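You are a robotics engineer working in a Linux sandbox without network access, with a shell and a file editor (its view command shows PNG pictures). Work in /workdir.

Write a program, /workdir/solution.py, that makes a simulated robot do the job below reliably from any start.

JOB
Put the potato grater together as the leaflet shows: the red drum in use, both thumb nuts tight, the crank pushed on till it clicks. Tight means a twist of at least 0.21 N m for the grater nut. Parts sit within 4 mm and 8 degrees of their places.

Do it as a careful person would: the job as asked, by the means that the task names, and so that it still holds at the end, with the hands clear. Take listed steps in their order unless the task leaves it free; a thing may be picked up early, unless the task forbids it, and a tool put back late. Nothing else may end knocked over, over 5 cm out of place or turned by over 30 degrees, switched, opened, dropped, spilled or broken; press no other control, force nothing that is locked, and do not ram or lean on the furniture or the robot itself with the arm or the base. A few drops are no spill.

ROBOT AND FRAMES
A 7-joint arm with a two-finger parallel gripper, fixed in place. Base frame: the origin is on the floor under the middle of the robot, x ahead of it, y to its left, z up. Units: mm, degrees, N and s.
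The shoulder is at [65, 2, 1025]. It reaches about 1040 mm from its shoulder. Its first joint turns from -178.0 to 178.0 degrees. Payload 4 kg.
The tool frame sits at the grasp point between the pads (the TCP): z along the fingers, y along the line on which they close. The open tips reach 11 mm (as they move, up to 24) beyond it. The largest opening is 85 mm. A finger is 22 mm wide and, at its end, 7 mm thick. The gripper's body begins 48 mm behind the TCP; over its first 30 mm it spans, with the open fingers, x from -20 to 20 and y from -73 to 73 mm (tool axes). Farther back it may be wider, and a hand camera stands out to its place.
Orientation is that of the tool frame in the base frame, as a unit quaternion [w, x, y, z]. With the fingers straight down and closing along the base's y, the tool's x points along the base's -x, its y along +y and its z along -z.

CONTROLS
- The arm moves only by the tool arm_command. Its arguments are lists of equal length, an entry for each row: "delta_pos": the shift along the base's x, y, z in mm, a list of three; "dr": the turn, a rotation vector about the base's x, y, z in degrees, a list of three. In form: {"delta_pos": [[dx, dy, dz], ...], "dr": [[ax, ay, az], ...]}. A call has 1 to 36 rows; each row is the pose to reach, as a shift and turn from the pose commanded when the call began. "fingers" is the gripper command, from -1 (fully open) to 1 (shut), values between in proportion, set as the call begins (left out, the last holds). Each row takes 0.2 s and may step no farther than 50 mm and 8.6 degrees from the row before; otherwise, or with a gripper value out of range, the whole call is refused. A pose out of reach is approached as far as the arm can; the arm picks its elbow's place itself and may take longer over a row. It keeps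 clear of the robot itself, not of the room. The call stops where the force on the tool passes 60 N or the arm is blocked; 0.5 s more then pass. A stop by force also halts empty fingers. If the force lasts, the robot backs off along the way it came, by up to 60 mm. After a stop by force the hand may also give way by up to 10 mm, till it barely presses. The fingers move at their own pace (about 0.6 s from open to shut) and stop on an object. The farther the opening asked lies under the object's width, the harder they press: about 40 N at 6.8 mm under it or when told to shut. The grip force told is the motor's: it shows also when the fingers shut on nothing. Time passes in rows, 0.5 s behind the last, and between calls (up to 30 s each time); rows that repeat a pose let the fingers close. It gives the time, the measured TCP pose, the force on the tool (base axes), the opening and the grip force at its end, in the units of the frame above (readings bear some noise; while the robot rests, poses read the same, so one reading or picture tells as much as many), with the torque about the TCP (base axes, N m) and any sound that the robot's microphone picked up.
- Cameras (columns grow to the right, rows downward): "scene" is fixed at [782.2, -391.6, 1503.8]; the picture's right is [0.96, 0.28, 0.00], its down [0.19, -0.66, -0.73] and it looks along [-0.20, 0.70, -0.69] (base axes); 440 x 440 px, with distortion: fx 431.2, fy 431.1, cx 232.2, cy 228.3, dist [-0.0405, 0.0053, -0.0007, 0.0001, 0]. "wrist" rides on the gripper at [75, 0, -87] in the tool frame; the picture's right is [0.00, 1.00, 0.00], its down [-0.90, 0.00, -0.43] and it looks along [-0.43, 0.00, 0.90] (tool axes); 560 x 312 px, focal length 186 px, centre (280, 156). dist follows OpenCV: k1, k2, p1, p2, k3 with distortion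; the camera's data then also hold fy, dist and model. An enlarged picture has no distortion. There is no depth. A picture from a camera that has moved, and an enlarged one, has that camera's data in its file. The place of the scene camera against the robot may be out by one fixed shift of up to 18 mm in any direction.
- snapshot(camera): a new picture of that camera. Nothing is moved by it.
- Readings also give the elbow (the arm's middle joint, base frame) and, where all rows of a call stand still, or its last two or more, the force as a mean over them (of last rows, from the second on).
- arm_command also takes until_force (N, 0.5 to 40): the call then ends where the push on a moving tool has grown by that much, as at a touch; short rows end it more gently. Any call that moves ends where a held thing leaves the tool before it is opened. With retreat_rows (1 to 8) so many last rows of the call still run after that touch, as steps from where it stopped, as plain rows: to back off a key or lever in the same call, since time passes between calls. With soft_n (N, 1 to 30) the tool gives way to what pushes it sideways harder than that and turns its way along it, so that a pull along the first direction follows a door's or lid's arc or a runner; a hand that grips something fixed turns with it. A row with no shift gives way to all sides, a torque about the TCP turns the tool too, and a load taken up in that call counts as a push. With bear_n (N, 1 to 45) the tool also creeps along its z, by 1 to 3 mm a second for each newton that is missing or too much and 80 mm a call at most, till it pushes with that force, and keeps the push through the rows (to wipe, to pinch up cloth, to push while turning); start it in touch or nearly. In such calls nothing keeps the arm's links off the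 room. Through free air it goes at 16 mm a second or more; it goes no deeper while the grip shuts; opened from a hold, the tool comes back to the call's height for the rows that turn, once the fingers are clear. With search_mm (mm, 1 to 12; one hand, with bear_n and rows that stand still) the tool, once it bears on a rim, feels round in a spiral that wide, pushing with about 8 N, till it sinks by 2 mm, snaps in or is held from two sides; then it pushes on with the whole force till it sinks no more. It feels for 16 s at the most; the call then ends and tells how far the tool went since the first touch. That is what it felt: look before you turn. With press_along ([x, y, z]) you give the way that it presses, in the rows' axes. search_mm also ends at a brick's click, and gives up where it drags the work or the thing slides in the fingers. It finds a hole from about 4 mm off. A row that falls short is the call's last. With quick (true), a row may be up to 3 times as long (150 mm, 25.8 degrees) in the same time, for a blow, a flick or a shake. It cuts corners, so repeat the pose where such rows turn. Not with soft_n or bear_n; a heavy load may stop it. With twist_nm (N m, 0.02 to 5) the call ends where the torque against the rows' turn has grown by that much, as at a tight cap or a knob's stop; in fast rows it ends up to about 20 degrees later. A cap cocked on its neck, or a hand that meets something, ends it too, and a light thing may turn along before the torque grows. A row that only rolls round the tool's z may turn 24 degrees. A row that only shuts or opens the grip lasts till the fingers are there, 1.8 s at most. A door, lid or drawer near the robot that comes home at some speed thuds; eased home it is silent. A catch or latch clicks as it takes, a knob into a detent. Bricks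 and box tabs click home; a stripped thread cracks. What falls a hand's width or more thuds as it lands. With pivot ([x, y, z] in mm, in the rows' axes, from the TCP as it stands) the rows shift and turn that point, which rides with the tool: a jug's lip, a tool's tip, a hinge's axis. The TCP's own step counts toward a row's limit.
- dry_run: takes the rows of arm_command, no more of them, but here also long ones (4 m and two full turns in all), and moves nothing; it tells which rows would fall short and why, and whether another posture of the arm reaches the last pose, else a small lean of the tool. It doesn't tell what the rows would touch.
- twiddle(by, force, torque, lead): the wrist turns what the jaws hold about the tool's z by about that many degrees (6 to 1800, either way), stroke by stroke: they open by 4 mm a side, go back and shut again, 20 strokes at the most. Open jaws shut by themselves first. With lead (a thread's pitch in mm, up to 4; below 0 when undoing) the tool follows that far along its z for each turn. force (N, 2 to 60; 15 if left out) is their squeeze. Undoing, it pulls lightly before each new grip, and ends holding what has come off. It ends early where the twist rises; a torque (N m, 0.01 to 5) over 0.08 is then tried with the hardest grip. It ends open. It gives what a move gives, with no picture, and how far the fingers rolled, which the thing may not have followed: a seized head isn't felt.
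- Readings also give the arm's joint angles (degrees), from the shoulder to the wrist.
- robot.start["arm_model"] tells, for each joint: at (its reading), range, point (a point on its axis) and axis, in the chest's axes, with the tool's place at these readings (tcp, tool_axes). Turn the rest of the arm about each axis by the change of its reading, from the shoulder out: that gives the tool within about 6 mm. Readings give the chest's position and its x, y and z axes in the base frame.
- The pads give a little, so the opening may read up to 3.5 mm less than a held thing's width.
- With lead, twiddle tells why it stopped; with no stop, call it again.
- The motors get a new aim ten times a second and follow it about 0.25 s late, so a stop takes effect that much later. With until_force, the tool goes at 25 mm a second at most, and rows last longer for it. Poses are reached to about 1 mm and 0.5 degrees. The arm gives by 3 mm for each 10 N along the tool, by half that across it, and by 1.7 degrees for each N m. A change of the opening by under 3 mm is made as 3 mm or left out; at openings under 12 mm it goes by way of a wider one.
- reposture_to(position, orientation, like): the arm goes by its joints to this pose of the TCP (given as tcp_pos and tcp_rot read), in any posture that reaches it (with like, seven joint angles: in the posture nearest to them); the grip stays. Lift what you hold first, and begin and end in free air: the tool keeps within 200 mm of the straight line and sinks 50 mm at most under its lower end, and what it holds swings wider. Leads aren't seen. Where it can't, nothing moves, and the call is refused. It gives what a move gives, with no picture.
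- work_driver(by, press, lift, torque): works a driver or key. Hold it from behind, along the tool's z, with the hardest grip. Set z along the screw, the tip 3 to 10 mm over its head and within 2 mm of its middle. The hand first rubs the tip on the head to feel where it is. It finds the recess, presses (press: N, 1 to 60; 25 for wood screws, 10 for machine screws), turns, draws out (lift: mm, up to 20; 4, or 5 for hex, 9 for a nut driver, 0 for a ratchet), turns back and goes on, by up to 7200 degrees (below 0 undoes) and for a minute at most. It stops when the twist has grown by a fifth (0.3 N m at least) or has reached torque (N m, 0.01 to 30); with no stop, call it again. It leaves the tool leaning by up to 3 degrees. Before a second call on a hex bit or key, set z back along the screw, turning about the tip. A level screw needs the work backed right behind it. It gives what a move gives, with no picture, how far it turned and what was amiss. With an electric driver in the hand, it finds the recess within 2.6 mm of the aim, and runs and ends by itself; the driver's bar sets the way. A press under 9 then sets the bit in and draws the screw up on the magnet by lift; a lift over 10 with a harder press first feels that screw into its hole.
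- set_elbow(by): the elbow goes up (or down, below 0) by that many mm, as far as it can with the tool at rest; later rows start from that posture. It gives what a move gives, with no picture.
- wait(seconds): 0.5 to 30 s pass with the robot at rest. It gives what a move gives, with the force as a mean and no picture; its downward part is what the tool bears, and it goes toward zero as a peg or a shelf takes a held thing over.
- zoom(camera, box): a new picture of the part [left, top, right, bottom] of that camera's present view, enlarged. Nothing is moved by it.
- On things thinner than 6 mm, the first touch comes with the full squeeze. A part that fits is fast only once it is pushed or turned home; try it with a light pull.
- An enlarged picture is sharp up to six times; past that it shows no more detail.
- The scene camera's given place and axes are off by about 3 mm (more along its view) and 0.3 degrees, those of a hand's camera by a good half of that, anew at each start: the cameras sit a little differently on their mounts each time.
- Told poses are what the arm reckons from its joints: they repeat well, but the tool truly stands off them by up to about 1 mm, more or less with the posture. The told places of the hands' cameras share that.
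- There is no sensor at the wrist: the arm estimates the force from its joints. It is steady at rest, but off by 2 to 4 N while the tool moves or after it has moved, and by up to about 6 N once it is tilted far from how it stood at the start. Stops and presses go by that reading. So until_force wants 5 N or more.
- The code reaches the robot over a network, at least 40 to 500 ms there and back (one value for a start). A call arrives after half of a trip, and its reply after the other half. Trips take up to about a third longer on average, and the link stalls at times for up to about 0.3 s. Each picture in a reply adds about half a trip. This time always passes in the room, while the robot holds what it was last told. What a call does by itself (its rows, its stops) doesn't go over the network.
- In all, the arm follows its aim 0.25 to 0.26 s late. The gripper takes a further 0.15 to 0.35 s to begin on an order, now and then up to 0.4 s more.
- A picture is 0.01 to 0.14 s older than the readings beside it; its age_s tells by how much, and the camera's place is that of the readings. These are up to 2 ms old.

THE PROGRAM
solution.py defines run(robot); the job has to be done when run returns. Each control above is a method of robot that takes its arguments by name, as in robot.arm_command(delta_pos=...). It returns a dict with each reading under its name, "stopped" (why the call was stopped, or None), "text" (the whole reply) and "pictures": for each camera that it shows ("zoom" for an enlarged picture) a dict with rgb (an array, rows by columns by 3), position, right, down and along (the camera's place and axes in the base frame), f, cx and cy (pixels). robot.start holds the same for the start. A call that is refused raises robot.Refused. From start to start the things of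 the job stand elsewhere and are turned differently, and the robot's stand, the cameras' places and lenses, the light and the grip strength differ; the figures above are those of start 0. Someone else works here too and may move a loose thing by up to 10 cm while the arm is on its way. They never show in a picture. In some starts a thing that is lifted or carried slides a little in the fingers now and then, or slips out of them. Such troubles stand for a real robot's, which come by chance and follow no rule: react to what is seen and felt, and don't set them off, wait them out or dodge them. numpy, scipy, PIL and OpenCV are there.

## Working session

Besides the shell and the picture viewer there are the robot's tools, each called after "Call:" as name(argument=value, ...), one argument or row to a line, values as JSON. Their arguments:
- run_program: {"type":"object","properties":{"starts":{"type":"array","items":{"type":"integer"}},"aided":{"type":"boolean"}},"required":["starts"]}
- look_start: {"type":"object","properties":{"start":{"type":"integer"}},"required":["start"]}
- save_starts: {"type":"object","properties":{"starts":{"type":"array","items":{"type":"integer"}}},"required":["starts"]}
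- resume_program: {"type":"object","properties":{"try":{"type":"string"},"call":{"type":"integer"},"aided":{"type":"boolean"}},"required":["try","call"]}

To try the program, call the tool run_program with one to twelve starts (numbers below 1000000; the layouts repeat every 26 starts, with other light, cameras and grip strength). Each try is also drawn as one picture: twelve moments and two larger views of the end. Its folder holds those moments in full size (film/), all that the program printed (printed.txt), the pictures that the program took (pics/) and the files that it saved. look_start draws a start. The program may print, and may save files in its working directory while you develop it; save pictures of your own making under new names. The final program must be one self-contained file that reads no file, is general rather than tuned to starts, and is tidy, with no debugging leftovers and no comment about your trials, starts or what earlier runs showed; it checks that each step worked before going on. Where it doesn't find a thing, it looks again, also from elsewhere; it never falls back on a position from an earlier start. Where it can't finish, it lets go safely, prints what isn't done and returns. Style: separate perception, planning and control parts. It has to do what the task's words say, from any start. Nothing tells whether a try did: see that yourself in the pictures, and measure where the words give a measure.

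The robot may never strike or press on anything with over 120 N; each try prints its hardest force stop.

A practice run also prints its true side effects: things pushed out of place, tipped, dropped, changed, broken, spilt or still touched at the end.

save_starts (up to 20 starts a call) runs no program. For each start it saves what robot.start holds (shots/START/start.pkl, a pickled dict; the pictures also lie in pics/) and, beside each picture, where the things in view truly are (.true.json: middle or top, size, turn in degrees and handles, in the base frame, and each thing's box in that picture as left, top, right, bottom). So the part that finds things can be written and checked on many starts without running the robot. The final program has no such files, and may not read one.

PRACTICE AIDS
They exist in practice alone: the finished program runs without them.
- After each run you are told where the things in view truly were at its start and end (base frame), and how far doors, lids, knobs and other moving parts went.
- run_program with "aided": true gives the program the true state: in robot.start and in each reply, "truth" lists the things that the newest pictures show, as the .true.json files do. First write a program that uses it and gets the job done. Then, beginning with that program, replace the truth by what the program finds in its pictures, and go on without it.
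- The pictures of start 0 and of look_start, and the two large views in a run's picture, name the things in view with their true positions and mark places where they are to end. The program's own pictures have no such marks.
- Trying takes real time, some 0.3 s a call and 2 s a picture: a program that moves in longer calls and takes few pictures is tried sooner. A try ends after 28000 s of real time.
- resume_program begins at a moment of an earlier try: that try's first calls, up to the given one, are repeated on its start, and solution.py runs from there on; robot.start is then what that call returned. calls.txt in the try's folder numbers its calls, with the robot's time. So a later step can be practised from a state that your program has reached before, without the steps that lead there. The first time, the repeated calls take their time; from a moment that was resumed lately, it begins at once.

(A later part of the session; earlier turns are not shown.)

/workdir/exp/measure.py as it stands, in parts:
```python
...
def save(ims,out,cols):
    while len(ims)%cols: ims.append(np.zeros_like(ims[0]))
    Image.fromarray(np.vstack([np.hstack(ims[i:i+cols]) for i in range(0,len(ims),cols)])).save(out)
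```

```bash
cd /workdir && ls -la . src exp tmp && cat src/a_geometry.py
```

```text
.:
total 56
drwxr-xr-x  9 agent agent 4096 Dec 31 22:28 .
drwxr-xr-x 22 root  root  4096 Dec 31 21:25 ..
drwxr-xr-x  2 agent agent 4096 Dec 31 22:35 exp
-rw-r--r--  1 agent agent  523 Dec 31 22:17 mont.py
drwxr-xr-x  2 agent agent 4096 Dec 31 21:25 pics
drwxr-xr-x 18 agent agent 4096 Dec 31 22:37 runs
drwxr-xr-x 15 agent agent 4096 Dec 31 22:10 shots
-rw-r--r--  1 agent agent  570 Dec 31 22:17 showstarts.py
-rw-r--r--  1 agent agent 4701 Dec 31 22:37 solution.py
drwxr-xr-x  2 agent agent 4096 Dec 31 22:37 src
drwxr-xr-x  3 agent agent 4096 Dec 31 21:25 start0
drwxr-xr-x  2 agent agent 4096 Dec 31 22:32 tmp

exp:
total 40
drwxr-xr-x 2 agent agent 4096 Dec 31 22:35 .
drwxr-xr-x 9 agent agent 4096 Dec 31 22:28 ..
-rw-r--r-- 1 agent agent 3914 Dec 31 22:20 base.py
-rw-r--r-- 1 agent agent  602 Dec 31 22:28 m1.py
-rw-r--r-- 1 agent agent 1562 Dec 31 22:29 m2.py
-rw-r--r-- 1 agent agent 2110 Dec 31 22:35 m3.py
-rw-r--r-- 1 agent agent 4682 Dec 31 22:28 measure.py
-rw-r--r-- 1 agent agent 4534 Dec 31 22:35 pmodels.py

src:
total 28
drwxr-xr-x 2 agent agent  4096 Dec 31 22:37 .
drwxr-xr-x 9 agent agent  4096 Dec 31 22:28 ..
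-rw-r--r-- 1 agent agent 10389 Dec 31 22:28 a_geometry.py
-rw-r--r-- 1 agent agent  6929 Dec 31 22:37 b_models.py

tmp:
total 30480
drwxr-xr-x 2 agent agent     4096 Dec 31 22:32 .
drwxr-xr-x 9 agent agent     4096 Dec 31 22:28 ..
-rw-r--r-- 1 agent agent   748985 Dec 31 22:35 a.png
-rw-r--r-- 1 agent agent  1891746 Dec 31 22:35 b.png
-rw-r--r-- 1 agent agent  2151050 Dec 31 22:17 c.png
-rw-r--r-- 1 agent agent 16787413 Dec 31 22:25 data1.pkl
-rw-r--r-- 1 agent agent  9612990 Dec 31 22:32 data12.pkl
-rw-r--r-- 1 agent agent      196 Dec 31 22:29 off1.pkl
"""Puts the potato grater together as its leaflet shows.

The file has five sections: geometry, models of the parts, perception, planning and control.
Lengths are in mm, angles in degrees unless named otherwise; a pose is a 4 x 4 matrix.
"""
import itertools

import cv2
import numpy as np
from scipy import ndimage
from scipy.spatial import ConvexHull, cKDTree
from scipy.spatial.transform import Rotation

# ======================================================================================
# Geometry
# ======================================================================================

X, Y, Z = np.eye(3)


def unit(v):
    v = np.asarray(v, float)
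    return v / np.maximum(np.linalg.norm(v, axis=-1, keepdims=True), 1e-12)


def turn(axis, degrees):
    """The rotation matrix for a turn about an axis."""
    x, y, z = unit(axis)
    cross = np.array([[0, -z, y], [z, 0, -x], [-y, x, 0]])
    a = np.radians(degrees)
    return np.eye(3) + np.sin(a) * cross + (1 - np.cos(a)) * cross @ cross


def rotvec(rot):
    return Rotation.from_matrix(rot).as_rotvec(degrees=True)


def from_rotvec(v):
    size = np.linalg.norm(v)
    return turn(v, size) if size > 1e-9 else np.eye(3)


def angle_between(a, b):
    return float(np.degrees(np.arccos(np.clip(unit(a) @ unit(b), -1, 1))))


def turn_between(a, b):
    """The shortest rotation that takes direction a to direction b."""
    axis = np.cross(a, b)
    if np.linalg.norm(axis) < 1e-9:
        axis = np.cross(a, X if abs(unit(a)[0]) < 0.9 else Y)
    return turn(axis, angle_between(a, b))


def turn_size(a, b):
    """The angle between the orientations of two poses."""
    return float(np.degrees(np.arccos(np.clip((np.sum(a[:3, :3] * b[:3, :3]) - 1) / 2, -1, 1))))


def pose(at=(0, 0, 0), rot=None):
    m = np.eye(4)
    m[:3, 3] = at
    if rot is not None:
        m[:3, :3] = rot
    return m


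def inverse(m):
    return pose(-m[:3, :3].T @ m[:3, 3], m[:3, :3].T)


def apply(m, points):
    return np.asarray(points, float) @ m[:3, :3].T + m[:3, 3]


def shifted(m, by):
    return pose(m[:3, 3] + by, m[:3, :3])


def turned(m, rot, about):
    return pose(about + rot @ (m[:3, 3] - about), rot @ m[:3, :3])


def heading(v):
    return float(np.degrees(np.arctan2(v[1], v[0])))


class Shape:
    """A rigid thing, made of convex solids, with samples of its edges and of its skin."""

    SHARP = np.cos(np.radians(50))

    def __init__(self, spacing=2.0):
        self.spacing = spacing
        self.solids = []
        self.marks = []

    def solid(self, corners, colour, edges=True):
        hull = ConvexHull(np.asarray(corners, float))
        self.solids.append((hull, colour, edges))

    def box(self, x, y, z, colour, bevel=0.0, edges=True):
        corners = np.array(list(itertools.product(x, y, z)), float)
        if bevel:
            inward = np.sign(corners.mean(0) - corners) * bevel
            corners = np.vstack([corners + inward * (1 - axis) for axis in (X, Y, Z)])
        self.solid(corners, colour, edges)

    def lathe(self, profile, colour, at=(0, 0), sides=32, edges=True):
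        """A convex solid of revolution about z; profile lists (radius, z)."""
        self.solid(np.vstack([self.circle(r, z, at, sides) for r, z in profile]), colour, edges)

    def rod(self, radius, z, colour, at=(0, 0), sides=32, edges=True):
        self.lathe([(radius, z[0]), (radius, z[1])], colour, at, sides, edges)

    def mark(self, outline, normal=Z):
        """A closed line on a face: the rim of a hole or a change of colour."""
        self.marks.append((np.asarray(outline, float), np.asarray(normal, float)))

    @staticmethod
    def circle(radius, z, at=(0, 0), sides=32):
        a = np.linspace(0, 2 * np.pi, sides, endpoint=False)
        r = radius * (1 + 3.3 / sides ** 2)
        return np.c_[at[0] + r * np.cos(a), at[1] + r * np.sin(a), np.full(sides, float(z))]

    @staticmethod
    def oblong(half_x, half_y, z, at=(0, 0), corner=0.0):
        points = []
        for k, (sx, sy) in enumerate(((1, 1), (-1, 1), (-1, -1), (1, -1))):
            for a in np.radians(90 * k + (np.linspace(0, 90, 5) if corner else np.zeros(1))):
                points.append((at[0] + sx * (half_x - corner) + corner * np.cos(a),
                               at[1] + sy * (half_y - corner) + corner * np.sin(a), z))
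        return np.array(points)

    def finish(self):
        planes = [np.unique(hull.equations.round(6) + 0.0, axis=0) for hull, _, _ in self.solids]
        self.planes = np.vstack(planes)
        self.firsts = np.cumsum([0] + [len(p) for p in planes[:-1]])
        self.corners = np.vstack([hull.points[hull.vertices] for hull, _, _ in self.solids])
        self.middle = (self.corners.min(0) + self.corners.max(0)) / 2
        self.radius = np.linalg.norm(self.corners - self.middle, axis=1).max()
        self.corners = self.corners[ConvexHull(self.corners).vertices]
        self._sample_edges()
        self._sample_skin()
        return self

    def gaps(self, points):
        """How far each point lies outside each solid (below 0: inside)."""
        return np.maximum.reduceat(points @ self.planes[:, :3].T + self.planes[:, 3], self.firsts, axis=1)

    def gap(self, points):
        return self.gaps(points).min(1)

    def hides(self, points, eye, slack=0.0):
        """Which of the points this shape hides from the eye, all in the shape's frame."""
        near = points @ self.planes[:, :3].T + self.planes[:, 3] - slack
        far = self.planes[:, :3] @ eye + self.planes[:, 3] - slack
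        fall = near - far
        fall[np.abs(fall) < 1e-9] = 1e-9
        crossing = near / fall
        enter = np.maximum.reduceat(np.where(fall > 0, crossing, 0), self.firsts, axis=1)
        leave = np.minimum.reduceat(np.where(fall < 0, crossing, 1), self.firsts, axis=1)
        return (np.maximum(enter, 0) < np.minimum(leave, 1)).any(1)

    def _along(self, a, b):
        count = max(1, round(np.linalg.norm(b - a) / self.spacing))
        points = a + np.outer((np.arange(count) + 0.5) / count, b - a)
        return points, np.linalg.norm(b - a) / count

    def _sample_edges(self):
        rows = []

        def add(a, b, left, right, sharp, owner):
            points, length = self._along(a, b)
            rest = np.r_[unit(b - a), left, right, sharp, length, owner]
            rows.append(np.c_[points, np.tile(rest, (len(points), 1))])

        for index, (hull, _, edges) in enumerate(self.solids):
            for face, others in enumerate(hull.neighbors if edges else ()):
                for k, other in enumerate(others):
                    left, right = hull.equations[face, :3], hull.equations[other, :3]
                    if other > face and left @ right < 0.9999:
                        a, b = hull.points[np.delete(hull.simplices[face], k)]
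                        add(a, b, left, right, left @ right < self.SHARP, index)
        for outline, normal in self.marks:
            for a, b in zip(outline, np.roll(outline, 1, axis=0)):
                add(a, b, normal, normal, True, -1)
        rows = np.vstack(rows)
        points, left, right, owner = rows[:, :3], rows[:, 6:9], rows[:, 9:12], rows[:, 14].astype(int)
        colours = np.array([colour for _, colour, _ in self.solids])
        keep = self.gap(points) > -0.05
        for face, beyond in ((left, right), (right, left)):
            onward = unit(beyond - face * np.sum(face * beyond, axis=1, keepdims=True))
            under = self.gaps(points + 0.3 * onward - 0.2 * face) < 0
            under[np.arange(len(points)), owner] = False
            open_above = self.gap(points + 0.3 * onward + 0.2 * face) > 0
            seam = (under & (colours[None] == colours[owner][:, None])).any(1) & open_above
            keep &= ~seam | (owner < 0)
        rows = rows[keep]
        self.edge_at, self.edge_along = rows[:, :3], rows[:, 3:6]
        self.edge_left, self.edge_right = rows[:, 6:9], rows[:, 9:12]
        self.edge_sharp, self.edge_length = rows[:, 12] > 0, rows[:, 13]

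    def _sample_skin(self):
        random = np.random.default_rng(0)
        points, normals, colours = [], [], []
        for hull, colour, _ in self.solids:
            a, b, c = hull.points[hull.simplices].transpose(1, 0, 2)
            area = np.cumsum(np.linalg.norm(np.cross(b - a, c - a), axis=1) / 2)
            count = max(8, int(area[-1] / self.spacing ** 2))
            face = np.searchsorted(area, (np.arange(count) + 0.5) / count * area[-1])
            mix = random.dirichlet((1, 1, 1), count)
            points.append(mix[:, :1] * a[face] + mix[:, 1:2] * b[face] + mix[:, 2:] * c[face])
            normals.append(hull.equations[face, :3])
            colours.append(np.full(count, colour))
        points, normals, colours = np.vstack(points), np.vstack(normals), np.concatenate(colours)
        keep = random.permutation(np.flatnonzero(self.gap(points + 0.1 * normals) > 0))
        self.skin_at, self.skin_normal, self.skin_colour = points[keep], normals[keep], colours[keep]

    def seen_edges(self, eye, most):
        """Up to about `most` points, with directions, of the edges that show from the eye."""
        ray = unit(eye - self.edge_at)
        left, right = np.sum(ray * self.edge_left, axis=1), np.sum(ray * self.edge_right, axis=1)
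        outline = left * right < 0
        index = np.flatnonzero(outline | (self.edge_sharp & (np.minimum(left, right) > 0.1)))
        if not len(index):
            return np.zeros((0, 3)), np.zeros((0, 3)), np.zeros(0, bool)
        length = np.cumsum(self.edge_length[index] * np.linalg.norm(np.cross(ray[index], self.edge_along[index]), axis=1))
        index = np.unique(index[np.searchsorted(length, (np.arange(most) + 0.5) / most * length[-1])])
        lifted = self.edge_at[index] + 0.7 * ray[index]
        index = index[~self.hides(lifted, eye, slack=-0.03)]
        return self.edge_at[index], self.edge_along[index], outline[index]

    def seen_skin(self, eye, most):
        """Points of the skin, with their colours, spread evenly over what shows from the eye."""
        at, normal = self.skin_at[:5 * most], self.skin_normal[:5 * most]
        facing = np.sum(unit(eye - at) * normal, axis=1)
        index = np.flatnonzero(facing > (np.arange(len(at)) * 0.618) % 1)
        index = index[~self.hides(at[index] + 0.3 * normal[index], eye)]
        return at[index], self.skin_colour[index]
```

```bash
cd /workdir && cat src/b_models.py && cat exp/base.py && cat solution.py | tail -60
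```

```text
# ======================================================================================
# Models of the parts and of the hand
# ======================================================================================

TABLE, WOOD, GREEN, BLACK, WHITE, RED, BLUE, YELLOW, BRASS, BROWN, STEEL = range(11)

# The grater base: origin under its middle, x towards the crank.
DECK, SLOT_TOP, SOCKET_TOP, POST_TOP, STUD_TOP, AXLE = 14.0, 34.0, 37.0, 117.0, 135.0, 85.5
MID, SLOTS, POSTS = 40.5, (-6.5, 87.5), (-66.0, 66.0)
BRUSH_SOCKET, BLUE_SOCKET, YELLOW_SOCKET = (-91.5, 0.0), (-67.5, 50.0), (-67.5, -50.0)
BOARD_TOP = 10.0


def base_shape():
    s = Shape(3.0)
    s.box((-109.2, 109.2), (-81.6, 81.6), (0, DECK), GREEN, bevel=1.8)
    for x in SLOTS:
        s.box((x - 8.45, x + 8.45), (-32.45, 32.45), (DECK, SLOT_TOP), GREEN)
        s.mark(s.oblong(5.7, 29.8, SLOT_TOP, (x, 0)))
    for y in POSTS:
        s.rod(7, (DECK, POST_TOP), STEEL, (MID, y), sides=20)
        s.lathe([(3, POST_TOP), (3, STUD_TOP - 1), (2.1, STUD_TOP)], STEEL, (MID, y), sides=12)
    for at, outer, inner in ((BRUSH_SOCKET, 12, 6.4), (BLUE_SOCKET, 11, 5.3), (YELLOW_SOCKET, 11, 5.3)):
        s.rod(outer, (DECK, SOCKET_TOP), GREEN, at, sides=24)
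        s.mark(s.circle(inner, SOCKET_TOP, at, sides=16))
    return s.finish()


def socket_board_shape():
    s = Shape(3.5)
    s.box((-120, 120), (-165, 165), (0, BOARD_TOP), WOOD, bevel=0.8)
    for x in (30, 90):
        s.box((x - 9.7, x + 9.7), (-144, -76), (BOARD_TOP, 24), WOOD)
        s.mark(s.oblong(6.2, 30.4, 24, (x, -110)))
    for at, outer, inner in (((40, 20), 12.3, 8.2), ((-40, 120), 11.2, 5.6), ((69.5, 120), 11.2, 5.6)):
        s.rod(outer, (BOARD_TOP, 34), WOOD, at, sides=20)
        s.mark(s.circle(inner, 34, at, sides=16))
    return s.finish()


def parts_board_shape():
    s = Shape(3.5)
    s.box((-120, 120), (-165, 165), (0, BOARD_TOP), WOOD, bevel=0.8)
    for y in (-150.5, -109.5):
        s.box((-74, -6), (y - 3, y + 3), (BOARD_TOP, 15), WOOD)
    return s.finish()


def leaflet_shape():
    s = Shape(9.0)
    s.solid([(x, y + d, z) for x in (-210, 210) for y, z in ((-95, 0), (58, 265)) for d in (0, 3)], WHITE)
    return s.finish()


def plate_shape():
    s = Shape()
    s.box((-4, 4), (-28, 28), (0, 66.3), BLACK)
    for side in (-1, 1):
        prong = ((28, 66.3), (22, 89), (8, 89), (5.5, 85.5), (5.5, 66.3))
        s.solid([(x, side * y, z) for x in (-4, 4) for y, z in prong], BLACK)
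    return s.finish()


def dish_shape():
    s = Shape()
    rings = [s.oblong(35 - inset, 50 - inset, z, corner=7.2 - inset)
             for inset, z in ((0, 29.7), (2.6, 29.7), (1, 0), (3.6, 0))]
    for k in range(len(rings[0])):
        s.solid([ring[j] for ring in rings for j in (k - 1, k)], WHITE, edges=False)
    s.solid(np.vstack([rings[2], rings[2] + 2.5 * Z]), WHITE, edges=False)
    s.mark(rings[0])
    s.mark(rings[1])
    s.hollow = ConvexHull(np.vstack([rings[0], rings[2]]))
    return s.finish()


def drum_shape(colour):
    s = Shape()
    s.lathe([(4, 0), (5, 1), (5, 22)], STEEL, sides=16)
    s.rod(27.2, (22, 29.5), colour, sides=40)
    s.rod(26.8, (29.5, 86.5), STEEL, sides=20, edges=False)
    s.rod(27.2, (86.5, 94), colour, sides=40)
    s.rod(5, (94, 122), STEEL, sides=16)
    s.lathe([(3.5, 122), (3.5, 135), (2.7, 136)], STEEL, sides=16)
    return s.finish()


def block_shape():
    s = Shape(1.0)
    s.box((-9, 9), (-12, 12), (12, 25), BRASS, bevel=0.4)
    s.box((-4.75, 4.75), (-4.75, 4.75), (0.1, 12), BRASS)
    for side in (-1, 1):
        cheek = ((9, 0), (9, 12), (4.75, 12), (4.75, 1.9), (6.2, 0))
        s.solid([(side * x, y, z) for y in (-12, 12) for x, z in cheek], BRASS)
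    s.mark([(-9, 12, 12), (-9, -12, 12)], -X)
    s.mark([(9, 12, 12), (9, -12, 12)], X)
    return s.finish()


def chute_shape():
    s = Shape()
    for side in (-1, 1):
        s.box((side * 28.2, side * 30), (-24, 24), (0, 48), WHITE)
        s.box((-28.2, 28.2), (side * 22.2, side * 24), (0, 48), WHITE)
        s.box((side * 30, side * 56), (-12, 12), (0, 4.2), WHITE)
        s.box((-14, 14), (side * 24, side * 80), (0, 4.2), WHITE)
        s.mark(s.circle(3.95, 4.2, (0, side * 66), sides=16))
    return s.finish()


def nut_shape():
    s = Shape(1.0)
    s.rod(7.9, (0, 5.2), BRASS, sides=20)
    s.lathe([(13.85, 5.2), (13.85, 17.2), (13.1, 18)], BLACK)
    s.mark(s.circle(3.3, 18, sides=16))
    s.mark(s.circle(6.3, 18, sides=20))
    s.mark(s.circle(3.3, 0, sides=16), -Z)
    return s.finish()


def crank_shape():
    s = Shape(1.5)
    s.rod(11, (0, 20), BLACK)
    s.mark(s.circle(3.75, 0, sides=16), -Z)
    s.box((0, 59.6), (-6.5, 6.5), (14.7, 20), BLACK, bevel=0.8)
    s.lathe([(7.5, 20), (11, 24), (11, 54), (7.5, 58)], WOOD, (52, 0))
    return s.finish()


def pusher_shape():
    s = Shape()
    s.box((-26.1, 26.1), (-20, 20), (0, 46), WOOD)
    s.box((-29.8, 29.8), (-24, 24), (46, 51.5), WOOD, bevel=0.8)
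    s.rod(10.9, (51.5, 62.6), WOOD)
    s.lathe([(12.9, 62.6), (14.3, 63.2), (14.85, 64.5), (14.85, 73), (14.2, 74.4), (12.5, 75.3)], WOOD)
    return s.finish()


def brush_shape():
    s = Shape(1.5)
    s.lathe([(5, 0), (5.95, 1), (5.95, 90.5)], BROWN, sides=16)
    s.lathe([(11, 90.5), (11, 118.5), (8.8, 120.5)], WHITE, sides=24)
    return s.finish()


def tip_reach(opening):
    """How far the finger tips stand beyond the TCP."""
    return float(np.sqrt(57.5 ** 2 - (opening / 2 - 5.7) ** 2) - 33)


@functools.lru_cache(maxsize=None)
def hand_solids(opening):
    """The gripper and wrist in the tool frame. The first two solids are the pads."""
    s = Solids()
    half, tip = opening / 2, tip_reach(opening)
    swing = 0.8 * (1 - opening / 85) - 0.13
    knuckle = np.array([30.6 + 31.8 * np.cos(swing), -83.5 + 31.8 * np.sin(swing)])
    root, pivot = np.array([13.2, -77.5]), np.array([half + 7.5, tip - 44.5])
    ring = s.circle(6.5, 0, sides=8)[:, :2]

    def slab(half_x, outline):
        for side in (-1, 1):
            s.solid([(x, side * y, z) for x in (-half_x, half_x) for y, z in outline], BLACK)

    slab(11, itertools.product((half, half + 7.3), (tip - 37.5, tip)))
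    slab(7.5, itertools.product((half + 7, half + 14.5), (tip - 40, tip - 5)))
    follower = np.array([(1, -45), (7.5, -37), (15, -36), (30, -45), (32.5, -51)]) + (half, tip)
    slab(15, np.vstack([follower, knuckle + ring, root + ring, [(30.6, -90)]]))
    slab(19.5, np.vstack([root + ring, root + 0.7 * (pivot - root) + ring]))
    slab(19.5, [(0, -48), (17, -48), (27, -58), (43, -83), (38, -101), (0, -101)])
    s.in_view = len(s.solids)
    s.rod(39, (-260, -99), BLACK, sides=12)
    s.rod(55, (-360, -260), BLACK, sides=12)
    s.box((-54, -30), (-18, 18), (-120, -82), BLACK)
    s.solid([(x, y, z) for y in (-24, 24) for x, z in ((66, -91), (87, -81), (99, -104), (77, -114), (37, -125), (37, -112))], BLACK)
    s.box((35, 80), (-46, 46), (-165, -134), BLACK)
    return s.finish()
import numpy as np, time, pickle
from scipy.spatial.transform import Rotation as Rot
def q2R(q): return Rot.from_quat([q[1],q[2],q[3],q[0]]).as_matrix()
def R2q(R):
    q=Rot.from_matrix(R).as_quat(); return [float(q[3]),float(q[0]),float(q[1]),float(q[2])]
def Rz(a): return Rot.from_euler('z',a,degrees=True).as_matrix()
def Ry(a): return Rot.from_euler('y',a,degrees=True).as_matrix()
def Rx(a): return Rot.from_euler('x',a,degrees=True).as_matrix()
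DOWN=np.diag([-1.,1,-1])
class Arm:
    def __init__(s,robot):
        s.r=robot; s.last=robot.start; s.p=np.array(robot.start['tcp_pos'],float); s.R=q2R(robot.start['tcp_rot'])
    def move(s,p,R=None,step=40,astep=8,hold=1,**kw):
        R=s.R if R is None else R
        p=np.array(p,float)
        d=p-s.p; rv=Rot.from_matrix(R@s.R.T).as_rotvec(degrees=True)
        n=int(max(1,np.ceil(np.linalg.norm(d)/step),np.ceil(np.linalg.norm(rv)/astep)))
        f=[(i+1)/n for i in range(n)]+[1]*hold
        t=time.time()
        r=s.r.arm_command(delta_pos=[(d*k).tolist() for k in f],dr=[(rv*k).tolist() for k in f],**kw)
        s.last=r; s.p=p; s.R=R
        e=np.array(r['tcp_pos'])-p
        print('move',p.round(1),'err',e.round(1),'ang',round(np.degrees(Rot.from_matrix(q2R(r['tcp_rot'])@R.T).magnitude()),2),r['stopped'],r['joint angles'],'F',r['contact_force'],'w',r['width'],list(r.get('pictures',{})),round(time.time()-t,1),'t',r['time_s'])
        return r
    def look(s,target,dist,yaw,tilt=0):
        R=Rz(yaw)@Ry(-tilt)@DOWN
        al=R@np.array([-0.4305,0,0.9026]); cam=np.array(target)-al*dist
        return s.move(cam-R@np.array([75,0,-87.]),R)
class Kin:
    def __init__(s,start):
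        m=start['arm_model']; c=np.array(start['chest position'])
        s.q0=np.radians(m['at']); s.lim=np.radians(m['range']); s.pt=np.array(m['point'])+c; s.ax=np.array(m['axis']); s.ax/=np.linalg.norm(s.ax,axis=1)[:,None]
        s.p0=np.array(m['tcp'])+c; s.R0=Rot.from_matrix(np.array(m['tool_axes']).T).as_matrix()
    def fk(s,q):
        R=np.eye(3);t=np.zeros(3);P=[];A=[]
        for i in range(7):
            P.append(R@s.pt[i]+t);A.append(R@s.ax[i])
            Ri=Rot.from_rotvec(s.ax[i]*(q[i]-s.q0[i])).as_matrix()
            t=t+R@(s.pt[i]-Ri@s.pt[i]);R=R@Ri
        return R@s.p0+t,R@s.R0,np.array(P),np.array(A)
    def ik(s,p,R,q):
        q=q.copy();W=np.array([1,1,.3,1,1,1,1.])
        for it in range(60):
            pp,RR,P,A=s.fk(q)
            e=np.r_[(p-pp)/300,Rot.from_matrix(R@RR.T).as_rotvec()]
            if np.linalg.norm(e)<1e-4: return q
            J=np.vstack([np.cross(A,pp-P).T/300,A.T])*W
            dq=W*(J.T@np.linalg.solve(J@J.T+1e-3*np.eye(6),e))
            q=np.clip(q+dq*min(1,.5/np.abs(dq).max()),s.lim[:,0]+.05,s.lim[:,1]-.05)
        return None
    def best(s,p,R):
        az=np.arctan2(p[1],p[0]-60);out=[]
        for q7 in (-2,0,2):
            for q5 in (0,):
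                q=s.ik(p,R,np.array([az,.4,0,1.5,q5,1.2,q7]))
                if q is not None: out.append((abs(q[2])+.3*abs(q[4])+.1*abs(q[6]),q))
        return min(out,key=lambda a:a[0])[1] if out else None
def lookpose(target,dist,yaw,tilt=0):
    R=Rz(yaw)@Ry(-tilt)@DOWN
    al=R@np.array([-0.4305,0,0.9026]); cam=np.array(target)-al*dist
    return cam-R@np.array([75,0,-87.]),R
def repost(a,K,p,R):
    q=K.best(p,R)
    if q is None: print('no ik',p); return False
    t=time.time()
    try: r=a.r.reposture_to(position=[float(x) for x in p],orientation=R2q(R),like=np.degrees(q).tolist())
    except a.r.Refused as e: print('refused',e); return False
    a.p=np.array(p);a.R=R;a.last=r
    print('rep',np.round(p),np.degrees(q).round(),r['joint angles'],(np.array(r['tcp_pos'])-p).round(1),r['stopped'],round(time.time()-t,1),r['time_s'])
    return True
def zoomat(robot,z,c=(280,156),cam='wrist'):
    w,h=(280/z,156/z) if cam=='wrist' else (220/z,220/z)
    return robot.zoom(camera=cam,box=[c[0]-w,c[1]-h,c[0]+w,c[1]+h])
    def __init__(s,start):
        m=start['arm_model']; c=np.array(start['chest position'])
        s.q0=np.radians(m['at']); s.lim=np.radians(m['range']); s.pt=np.array(m['point'])+c; s.ax=np.array(m['axis']); s.ax/=np.linalg.norm(s.ax,axis=1)[:,None]
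        s.p0=np.array(m['tcp'])+c; s.R0=Rot.from_matrix(np.array(m['tool_axes']).T).as_matrix()
    def fk(s,q):
        R=np.eye(3);t=np.zeros(3);P=[];A=[]
        for i in range(7):
            P.append(R@s.pt[i]+t);A.append(R@s.ax[i])
            Ri=Rot.from_rotvec(s.ax[i]*(q[i]-s.q0[i])).as_matrix()
            t=t+R@(s.pt[i]-Ri@s.pt[i]);R=R@Ri
        return R@s.p0+t,R@s.R0,np.array(P),np.array(A)
    def ik(s,p,R,q):
        q=q.copy();W=np.array([1,1,.3,1,1,1,1.])
        for it in range(60):
            pp,RR,P,A=s.fk(q)
            e=np.r_[(p-pp)/300,Rot.from_matrix(R@RR.T).as_rotvec()]
            if np.linalg.norm(e)<1e-4: return q
            J=np.vstack([np.cross(A,pp-P).T/300,A.T])*W
            dq=W*(J.T@np.linalg.solve(J@J.T+1e-3*np.eye(6),e))
            q=np.clip(q+dq*min(1,.5/np.abs(dq).max()),s.lim[:,0]+.05,s.lim[:,1]-.05)
        return None
    def best(s,p,R):
        az=np.arctan2(p[1],p[0]-60);out=[]
        for q7 in (-2,0,2):
            for q5 in (0,):
                q=s.ik(p,R,np.array([az,.4,0,1.5,q5,1.2,q7]))
                if q is not None: out.append((abs(q[2])+.3*abs(q[4])+.1*abs(q[6]),q))
        return min(out,key=lambda a:a[0])[1] if out else None
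def lookpose(target,dist,yaw,tilt=0):
    R=Rz(yaw)@Ry(-tilt)@DOWN
    al=R@np.array([-0.4305,0,0.9026]); cam=np.array(target)-al*dist
    return cam-R@np.array([75,0,-87.]),R
def repost(a,K,p,R):
    q=K.best(p,R)
    if q is None: print('no ik',p); return False
    t=time.time()
    try: r=a.r.reposture_to(position=[float(x) for x in p],orientation=R2q(R),like=np.degrees(q).tolist())
    except a.r.Refused as e: print('refused',e); return False
    a.p=np.array(p);a.R=R;a.last=r
    print('rep',np.round(p),np.degrees(q).round(),r['joint angles'],(np.array(r['tcp_pos'])-p).round(1),r['stopped'],round(time.time()-t,1),r['time_s'])
    return True
def zoomat(robot,z,c=(280,156),cam='wrist'):
    w,h=(280/z,156/z) if cam=='wrist' else (220/z,220/z)
    return robot.zoom(camera=cam,box=[c[0]-w,c[1]-h,c[0]+w,c[1]+h])
def run(robot):
    a=Arm(robot);K=Kin(robot.start)
    b=[t for t in robot.start['truth'] if t['name']=='grater base'][0]['centre']
    az0=np.degrees(np.arctan2(b[1],b[0]-65))
    views=[];truth=[]
    for k,d in enumerate((-50,-28,-6,16,38,60)):
        az=az0+d;p=np.array([65,0,1090])+Rz(az)@[540,0,0];R=Rz(az+90)@DOWN
        if k==0:
            a.move([a.p[0],a.p[1],1100]); repost(a,K,p,R)
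        else: a.move(p,R)
        tiles=[]
        for u in (70,280):
            for v in (0,117):
                r=robot.zoom(camera='wrist',box=[u,v,u+210,v+117]);tiles.append(r['pictures']['zoom']);truth+=[t for t in r['truth'] if t not in truth]
        views.append((tiles,{k:a.last[k] for k in ('tcp_pos','tcp_rot','width')}))
    pickle.dump((views,truth),open('data.pkl','wb'))
```

View /workdir/start0/pics/000_scene.png

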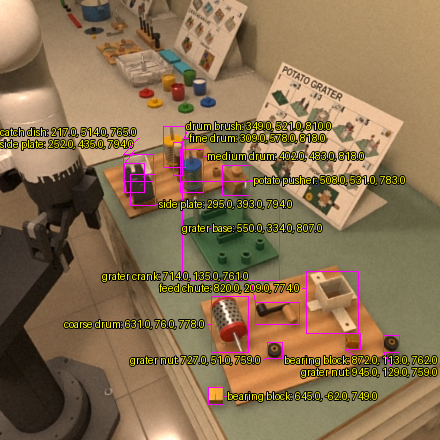

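```bash
cd /workdir && cat exp/measure.py mont.py && ls runs runs/006_start0 runs/006_start0/* | head -80 && python3 -c "
import json
for t in json.load(open('shots/1/pics/000_scene.true.json')): print(t)
" | cut -c1-300
```

```text
import pickle,sys,json,os
exec(open('/workdir/exp/pmodels.py').read())
from PIL import Image,ImageDraw
class V:
    def __init__(s,pic,off=np.zeros(6)):
        s.pic=pic;s.rgb=pic['rgb'];s.img=cv2.GaussianBlur(np.sqrt(s.rgb.astype(np.float32)+4),(0,0),.7);s.set(off)
    def set(s,off):
        p=s.pic;R=Rotation.from_matrix(np.array([p['right'],p['down'],p['along']]).T).as_matrix()
        s.T=pose(p['position'],R)@pose(off[:3],from_rotvec(off[3:]));s.Ti=inverse(s.T);s.eye=s.T[:3,3]
    def proj(s,P):
        c=apply(s.Ti,P);return c[:,:2]/c[:,2:]*s.pic['f']+[s.pic['cx']-.5,s.pic['cy']-.5]
def match(v,sh,T,L):
    P,t,o=sh.seen_edges(apply(inverse(T),v.eye),900)
    W=apply(T,P);u=v.proj(W);d=unit(v.proj(W+.2*t@T[:3,:3].T)-u);n=np.c_[-d[:,1],d[:,0]]
    h,w=v.rgb.shape[:2];ok=(u[:,0]>3)&(u[:,0]<w-4)&(u[:,1]>3)&(u[:,1]<h-4)
    P,t,u,d,n=P[ok],t[ok],u[ok],d[ok],n[ok]
    ds=np.arange(-L-1,L+1.01,.5);pr=0
    for k in (-1.5,0,1.5):
        g=(u[:,None]+n[:,None]*ds[None,:,None]+k*d[:,None]).astype(np.float32)
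        pr=pr+cv2.remap(v.img,g[...,0],g[...,1],cv2.INTER_LINEAR,borderMode=cv2.BORDER_REPLICATE)/3
    G=np.linalg.norm(pr[:,2:]-pr[:,:-2],axis=2);ds=ds[1:-1]
    pk=(G[:,1:-1]>=G[:,2:])&(G[:,1:-1]>G[:,:-2])
    S=np.where(pk,np.sqrt(G[:,1:-1]),0)*np.exp(-.5*(ds[1:-1]/(L*.8))**2);j=S.argmax(1)+1;i=np.arange(len(j))
    a,b,c=G[i,j-1],G[i,j],G[i,j+1];sub=np.clip(.5*(a-c)/(a-2*b+c-1e-9),-1,1)
    wt=np.clip(b/.35,0,1)**2*(S.max(1)>0)
    return P,t,n,u+n*(ds[j]+.5*sub)[:,None],wt
def fit(name,par,groups,off,free,fitoff=False,Ls=(12,8,6,4,3,3,2),lockz=False):
    # groups: list of [T, views]
    for L in Ls:
        sh=make(name,par);pert=[]
        for k in free:
            q=dict(par);q[k]+=.05;s2=make(name,q)
            pert.append(s2)
        N=6*len(groups)+6+len(free);A=[];B=[];Wt=[]
        for gi,g in enumerate(groups):
            T=g[0]
            for v in g[1]:
                v.set(off);P,t,n,m,wt=match(v,sh,T,L)
                if not len(P):continue
                u=v.proj(apply(T,P));J=np.zeros((len(P),N));f=lambda uu:np.sum((uu-u)*n,1)
                for k in range(6):
                    e=np.zeros(6);e[k]=.01
                    J[:,6*gi+k]=f(v.proj(apply(turned(shifted(T,e[:3]),from_rotvec(e[3:]),T[:3,3]+e[:3]),P)))/.01
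                    v.set(off+e);J[:,6*len(groups)+k]=f(v.proj(apply(T,P)))/.01;v.set(off)
                for k,s2 in enumerate(pert):
                    tree=cKDTree(np.c_[s2.edge_at,np.abs(s2.edge_along)*3]);_,ix=tree.query(np.c_[P,np.abs(t)*3]);dl=s2.edge_at[ix]-P
                    dl-=s2.edge_along[ix]*np.sum(dl*s2.edge_along[ix],1,keepdims=True);dl[np.linalg.norm(dl,axis=1)>.12]=0
                    J[:,6*len(groups)+6+k]=f(v.proj(apply(T,P+dl)))/.05
                A.append(J);B.append(np.sum((m-u)*n,1));Wt.append(wt)
        A=np.vstack(A);B=np.concatenate(B);Wt=np.concatenate(Wt)
        reg=np.r_[np.tile([.01,.01,1e6 if lockz else .01,1e6 if lockz else .01,1e6 if lockz else .01,.01],len(groups)),[.01]*3 if fitoff else [1e9]*3,[50]*3 if fitoff else [1e9]*3,[3]*len(free)]
        x=np.zeros(N)
        for it in range(8):
            r=B-A@x;w=Wt/(1+(r/max(.8,L/3))**2);x=np.linalg.solve(A.T@(A*w[:,None])+np.diag(reg),A.T@(w*B))
        for gi,g in enumerate(groups):
            e=x[6*gi:6*gi+6];g[0]=turned(shifted(g[0],e[:3]),from_rotvec(e[3:]),g[0][:3,3]+e[:3])
        off=off+x[6*len(groups):6*len(groups)+6]
        for k,key in enumerate(free): par[key]+=x[6*len(groups)+6+k]
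    print(name,'med res',np.median(np.abs(r[Wt>.5])).round(2),'off',off.round(2),[(g[0][:3,3].round(1).tolist(),rotvec(g[0][:3,:3]).round(1).tolist()) for g in groups])
    print({k:round(float(v),2) for k,v in par.items()})
    return off
def draw(v,sh,T,sc=2):
    im=cv2.resize(v.rgb,None,fx=sc,fy=sc,interpolation=cv2.INTER_CUBIC)
    P,t,o=sh.seen_edges(apply(inverse(T),v.eye),900)
    for u in v.proj(apply(T,P)): cv2.circle(im,tuple(((u+.5)*sc-.5).round().astype(int).tolist()),1 if sc>1.5 else 0,(255,0,255),-1)
    return im
def crop(v,sh,T,size=420):
    u=v.proj(apply(T,sh.corners));c=(u.min(0)+u.max(0))/2;r=(u.max(0)-u.min(0)).max()/2*1.15;sc=size/2/r
    im=cv2.warpAffine(v.rgb,np.array([[sc,0,size/2-c[0]*sc],[0,sc,size/2-c[1]*sc]]),(size,size),flags=cv2.INTER_CUBIC)
    P,t,o=sh.seen_edges(apply(inverse(T),v.eye),500)
    for u in v.proj(apply(T,P)):
        x,y=((u-c)*sc+size/2).round().astype(int)
        if 0<=x<size-1 and 0<=y<size-1: im[y:y+2,x:x+2]=(0,255,255)
    return im
def save(ims,out,cols):
    while len(ims)%cols: ims.append(np.zeros_like(ims[0]))
    Image.fromarray(np.vstack([np.hstack(ims[i:i+cols]) for i in range(0,len(ims),cols)])).save(out)
import sys
from PIL import Image
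def mont(files,out,cols=3,scale=1):
    ims=[Image.open(f).convert('RGB') for f in files]
    ims=[i.resize((int(i.width*scale),int(i.height*scale)),Image.LANCZOS) for i in ims]
    w=max(i.width for i in ims);h=max(i.height for i in ims)
    rows=(len(ims)+cols-1)//cols
    M=Image.new('RGB',(w*cols,h*rows))
    for k,i in enumerate(ims): M.paste(i,((k%cols)*w,(k//cols)*h))
    M.save(out)
if __name__=='__main__':
    mont(sys.argv[4:],sys.argv[1],int(sys.argv[2]),float(sys.argv[3]))
runs/006_start0/calls.txt
runs/006_start0/data.pkl
runs/006_start0/film.png
runs/006_start0/printed.txt
runs/006_start0/solution.py

runs:
002_start0
003_start1
004_start1
005_start12
006_start0
006_start1
006_start10
006_start11
006_start2
006_start3
006_start4
006_start5
006_start6
006_start7
006_start8
006_start9

runs/006_start0:
calls.txt
data.pkl
film
film.png
pics
printed.txt
solution.py

runs/006_start0/film:
00_0s.png
01_0s.png
02_14s.png
03_14s.png
04_14s.png
05_19s.png
06_19s.png
07_26s.png
08_26s.png
09_26s.png
10_26s.png
11_26s.png

runs/006_start0/pics:
000_scene.json
000_scene.png
000_wrist.json
000_wrist.png
004_zoom.json
004_zoom.png
005_zoom.json
005_zoom.png
006_zoom.json
006_zoom.png
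007_zoom.json
007_zoom.png
009_zoom.json
009_zoom.png
010_zoom.json
010_zoom.png
011_zoom.json
011_zoom.png
012_zoom.json
012_zoom.png
014_zoom.json
014_zoom.png
015_zoom.json
015_zoom.png
016_zoom.json
016_zoom.png
017_zoom.json
017_zoom.png
020_zoom.json
020_zoom.png
021_zoom.json
021_zoom.png
time_s
things
```

```bash
cd /workdir && cat > exp/sv.py <<'EOF'
import pickle,sys,numpy as np,cv2
from PIL import Image
def stitch(tiles):
    return np.vstack([np.hstack([tiles[0]['rgb'],tiles[2]['rgb']]),np.hstack([tiles[1]['rgb'],tiles[3]['rgb']])])
if __name__=='__main__':
    n=int(sys.argv[1])
    views,truth=pickle.load(open(f'runs/006_start{n}/data.pkl','rb'))
    ims=[stitch(t) for t,_ in views]
    print([(round(t['f'],1),round(t['cx'],1),round(t['cy'],1)) for t in views[0][0]])
    M=np.vstack([np.hstack(ims[i:i+2]) for i in (0,2,4)])
    Image.fromarray(M).resize((1792,1498),Image.LANCZOS).save('tmp/a.png')
    for t in truth: print({k:v for k,v in t.items() if k not in('box','camera')})
EOF
python3 exp/sv.py 0 | cut -c1-220 | head -30
```

```text
[(497.4, 560.0, 416.0), (497.4, 560.0, 104.0), (497.4, 0.0, 416.0), (497.4, 0.0, 104.0)]
{'name': 'grater base', 'centre': [550.0, 334.0, 807.0], 'size': [220.0, 164.0, 135.0], 'yaw': 133.0, 'tilt': 0, 'foot_top_z': [740.0, 875.0]}
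{'name': 'side plate', 'centre': [252.0, 435.0, 794.0], 'size': [8.0, 56.0, 89.0], 'yaw': -44.0, 'tilt': 0, 'foot_top_z': [750.0, 839.0]}
{'name': 'bearing block', 'centre': [645.0, -62.0, 749.0], 'size': [18.0, 24.0, 25.0], 'yaw': -32.0, 'tilt': 90, 'foot_top_z': [740.0, 758.0]}
{'name': 'fine drum', 'centre': [309.0, 578.0, 818.0], 'size': [56.0, 56.0, 136.0], 'yaw': -134.0, 'tilt': 0, 'foot_top_z': [750.0, 886.0]}
{'name': 'side plate', 'centre': [295.0, 393.0, 794.0], 'size': [8.0, 56.0, 89.0], 'yaw': -44.0, 'tilt': 0, 'foot_top_z': [750.0, 839.0]}
{'name': 'bearing block', 'centre': [872.0, 113.0, 762.0], 'size': [18.0, 24.0, 25.0], 'yaw': -81.0, 'tilt': 0, 'foot_top_z': [750.0, 775.0]}
{'name': 'medium drum', 'centre': [402.0, 483.0, 818.0], 'size': [56.0, 56.0, 136.0], 'yaw': -90.0, 'tilt': 0, 'foot_top_z': [750.0, 886.0]}
{'name': 'catch dish', 'centre': [217.0, 514.0, 765.0], 'size': [70.0, 100.0, 30.0], 'yaw': 36.0, 'tilt': 0, 'foot_top_z': [750.0, 780.0]}
{'name': 'coarse drum', 'centre': [631.0, 76.0, 778.0], 'size': [56.0, 56.0, 136.0], 'yaw': -145.0, 'tilt': 90, 'foot_top_z': [749.0, 807.0]}
{'name': 'feed chute', 'centre': [820.0, 209.0, 774.0], 'size': [112.0, 160.0, 48.0], 'yaw': 35.0, 'tilt': 0, 'foot_top_z': [750.0, 798.0]}
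{'name': 'potato pusher', 'centre': [508.0, 531.0, 783.0], 'size': [60.0, 48.0, 76.0], 'yaw': -35.0, 'tilt': 15, 'foot_top_z': [738.0, 827.0]}
{'name': 'drum brush', 'centre': [349.0, 521.0, 810.0], 'size': [22.0, 22.0, 121.0], 'yaw': -44.0, 'tilt': 0, 'foot_top_z': [750.0, 871.0]}
{'name': 'grater nut', 'centre': [727.0, 51.0, 759.0], 'size': [28.0, 28.0, 18.0], 'yaw': -36.0, 'tilt': 0, 'foot_top_z': [750.0, 768.0]}
{'name': 'grater nut', 'centre': [945.0, 129.0, 759.0], 'size': [28.0, 28.0, 18.0], 'yaw': 123.0, 'tilt': 0, 'foot_top_z': [750.0, 768.0]}
{'name': 'grater crank', 'centre': [714.0, 135.0, 761.0], 'size': [74.0, 23.0, 58.0], 'yaw': 35.0, 'tilt': 90, 'foot_top_z': [750.0, 773.0]}
{'name': 'parts board', 'centre': [751.0, 124.0, 747.0], 'size': [240.0, 330.0, 15.0], 'yaw': -55.0, 'tilt': 0, 'foot_top_z': [740.0, 755.0]}
{'name': 'socket board', 'centre': [307.0, 535.0, 757.0], 'size': [240.0, 330.0, 34.0], 'yaw': -44.0, 'tilt': 0, 'foot_top_z': [740.0, 774.0]}
```

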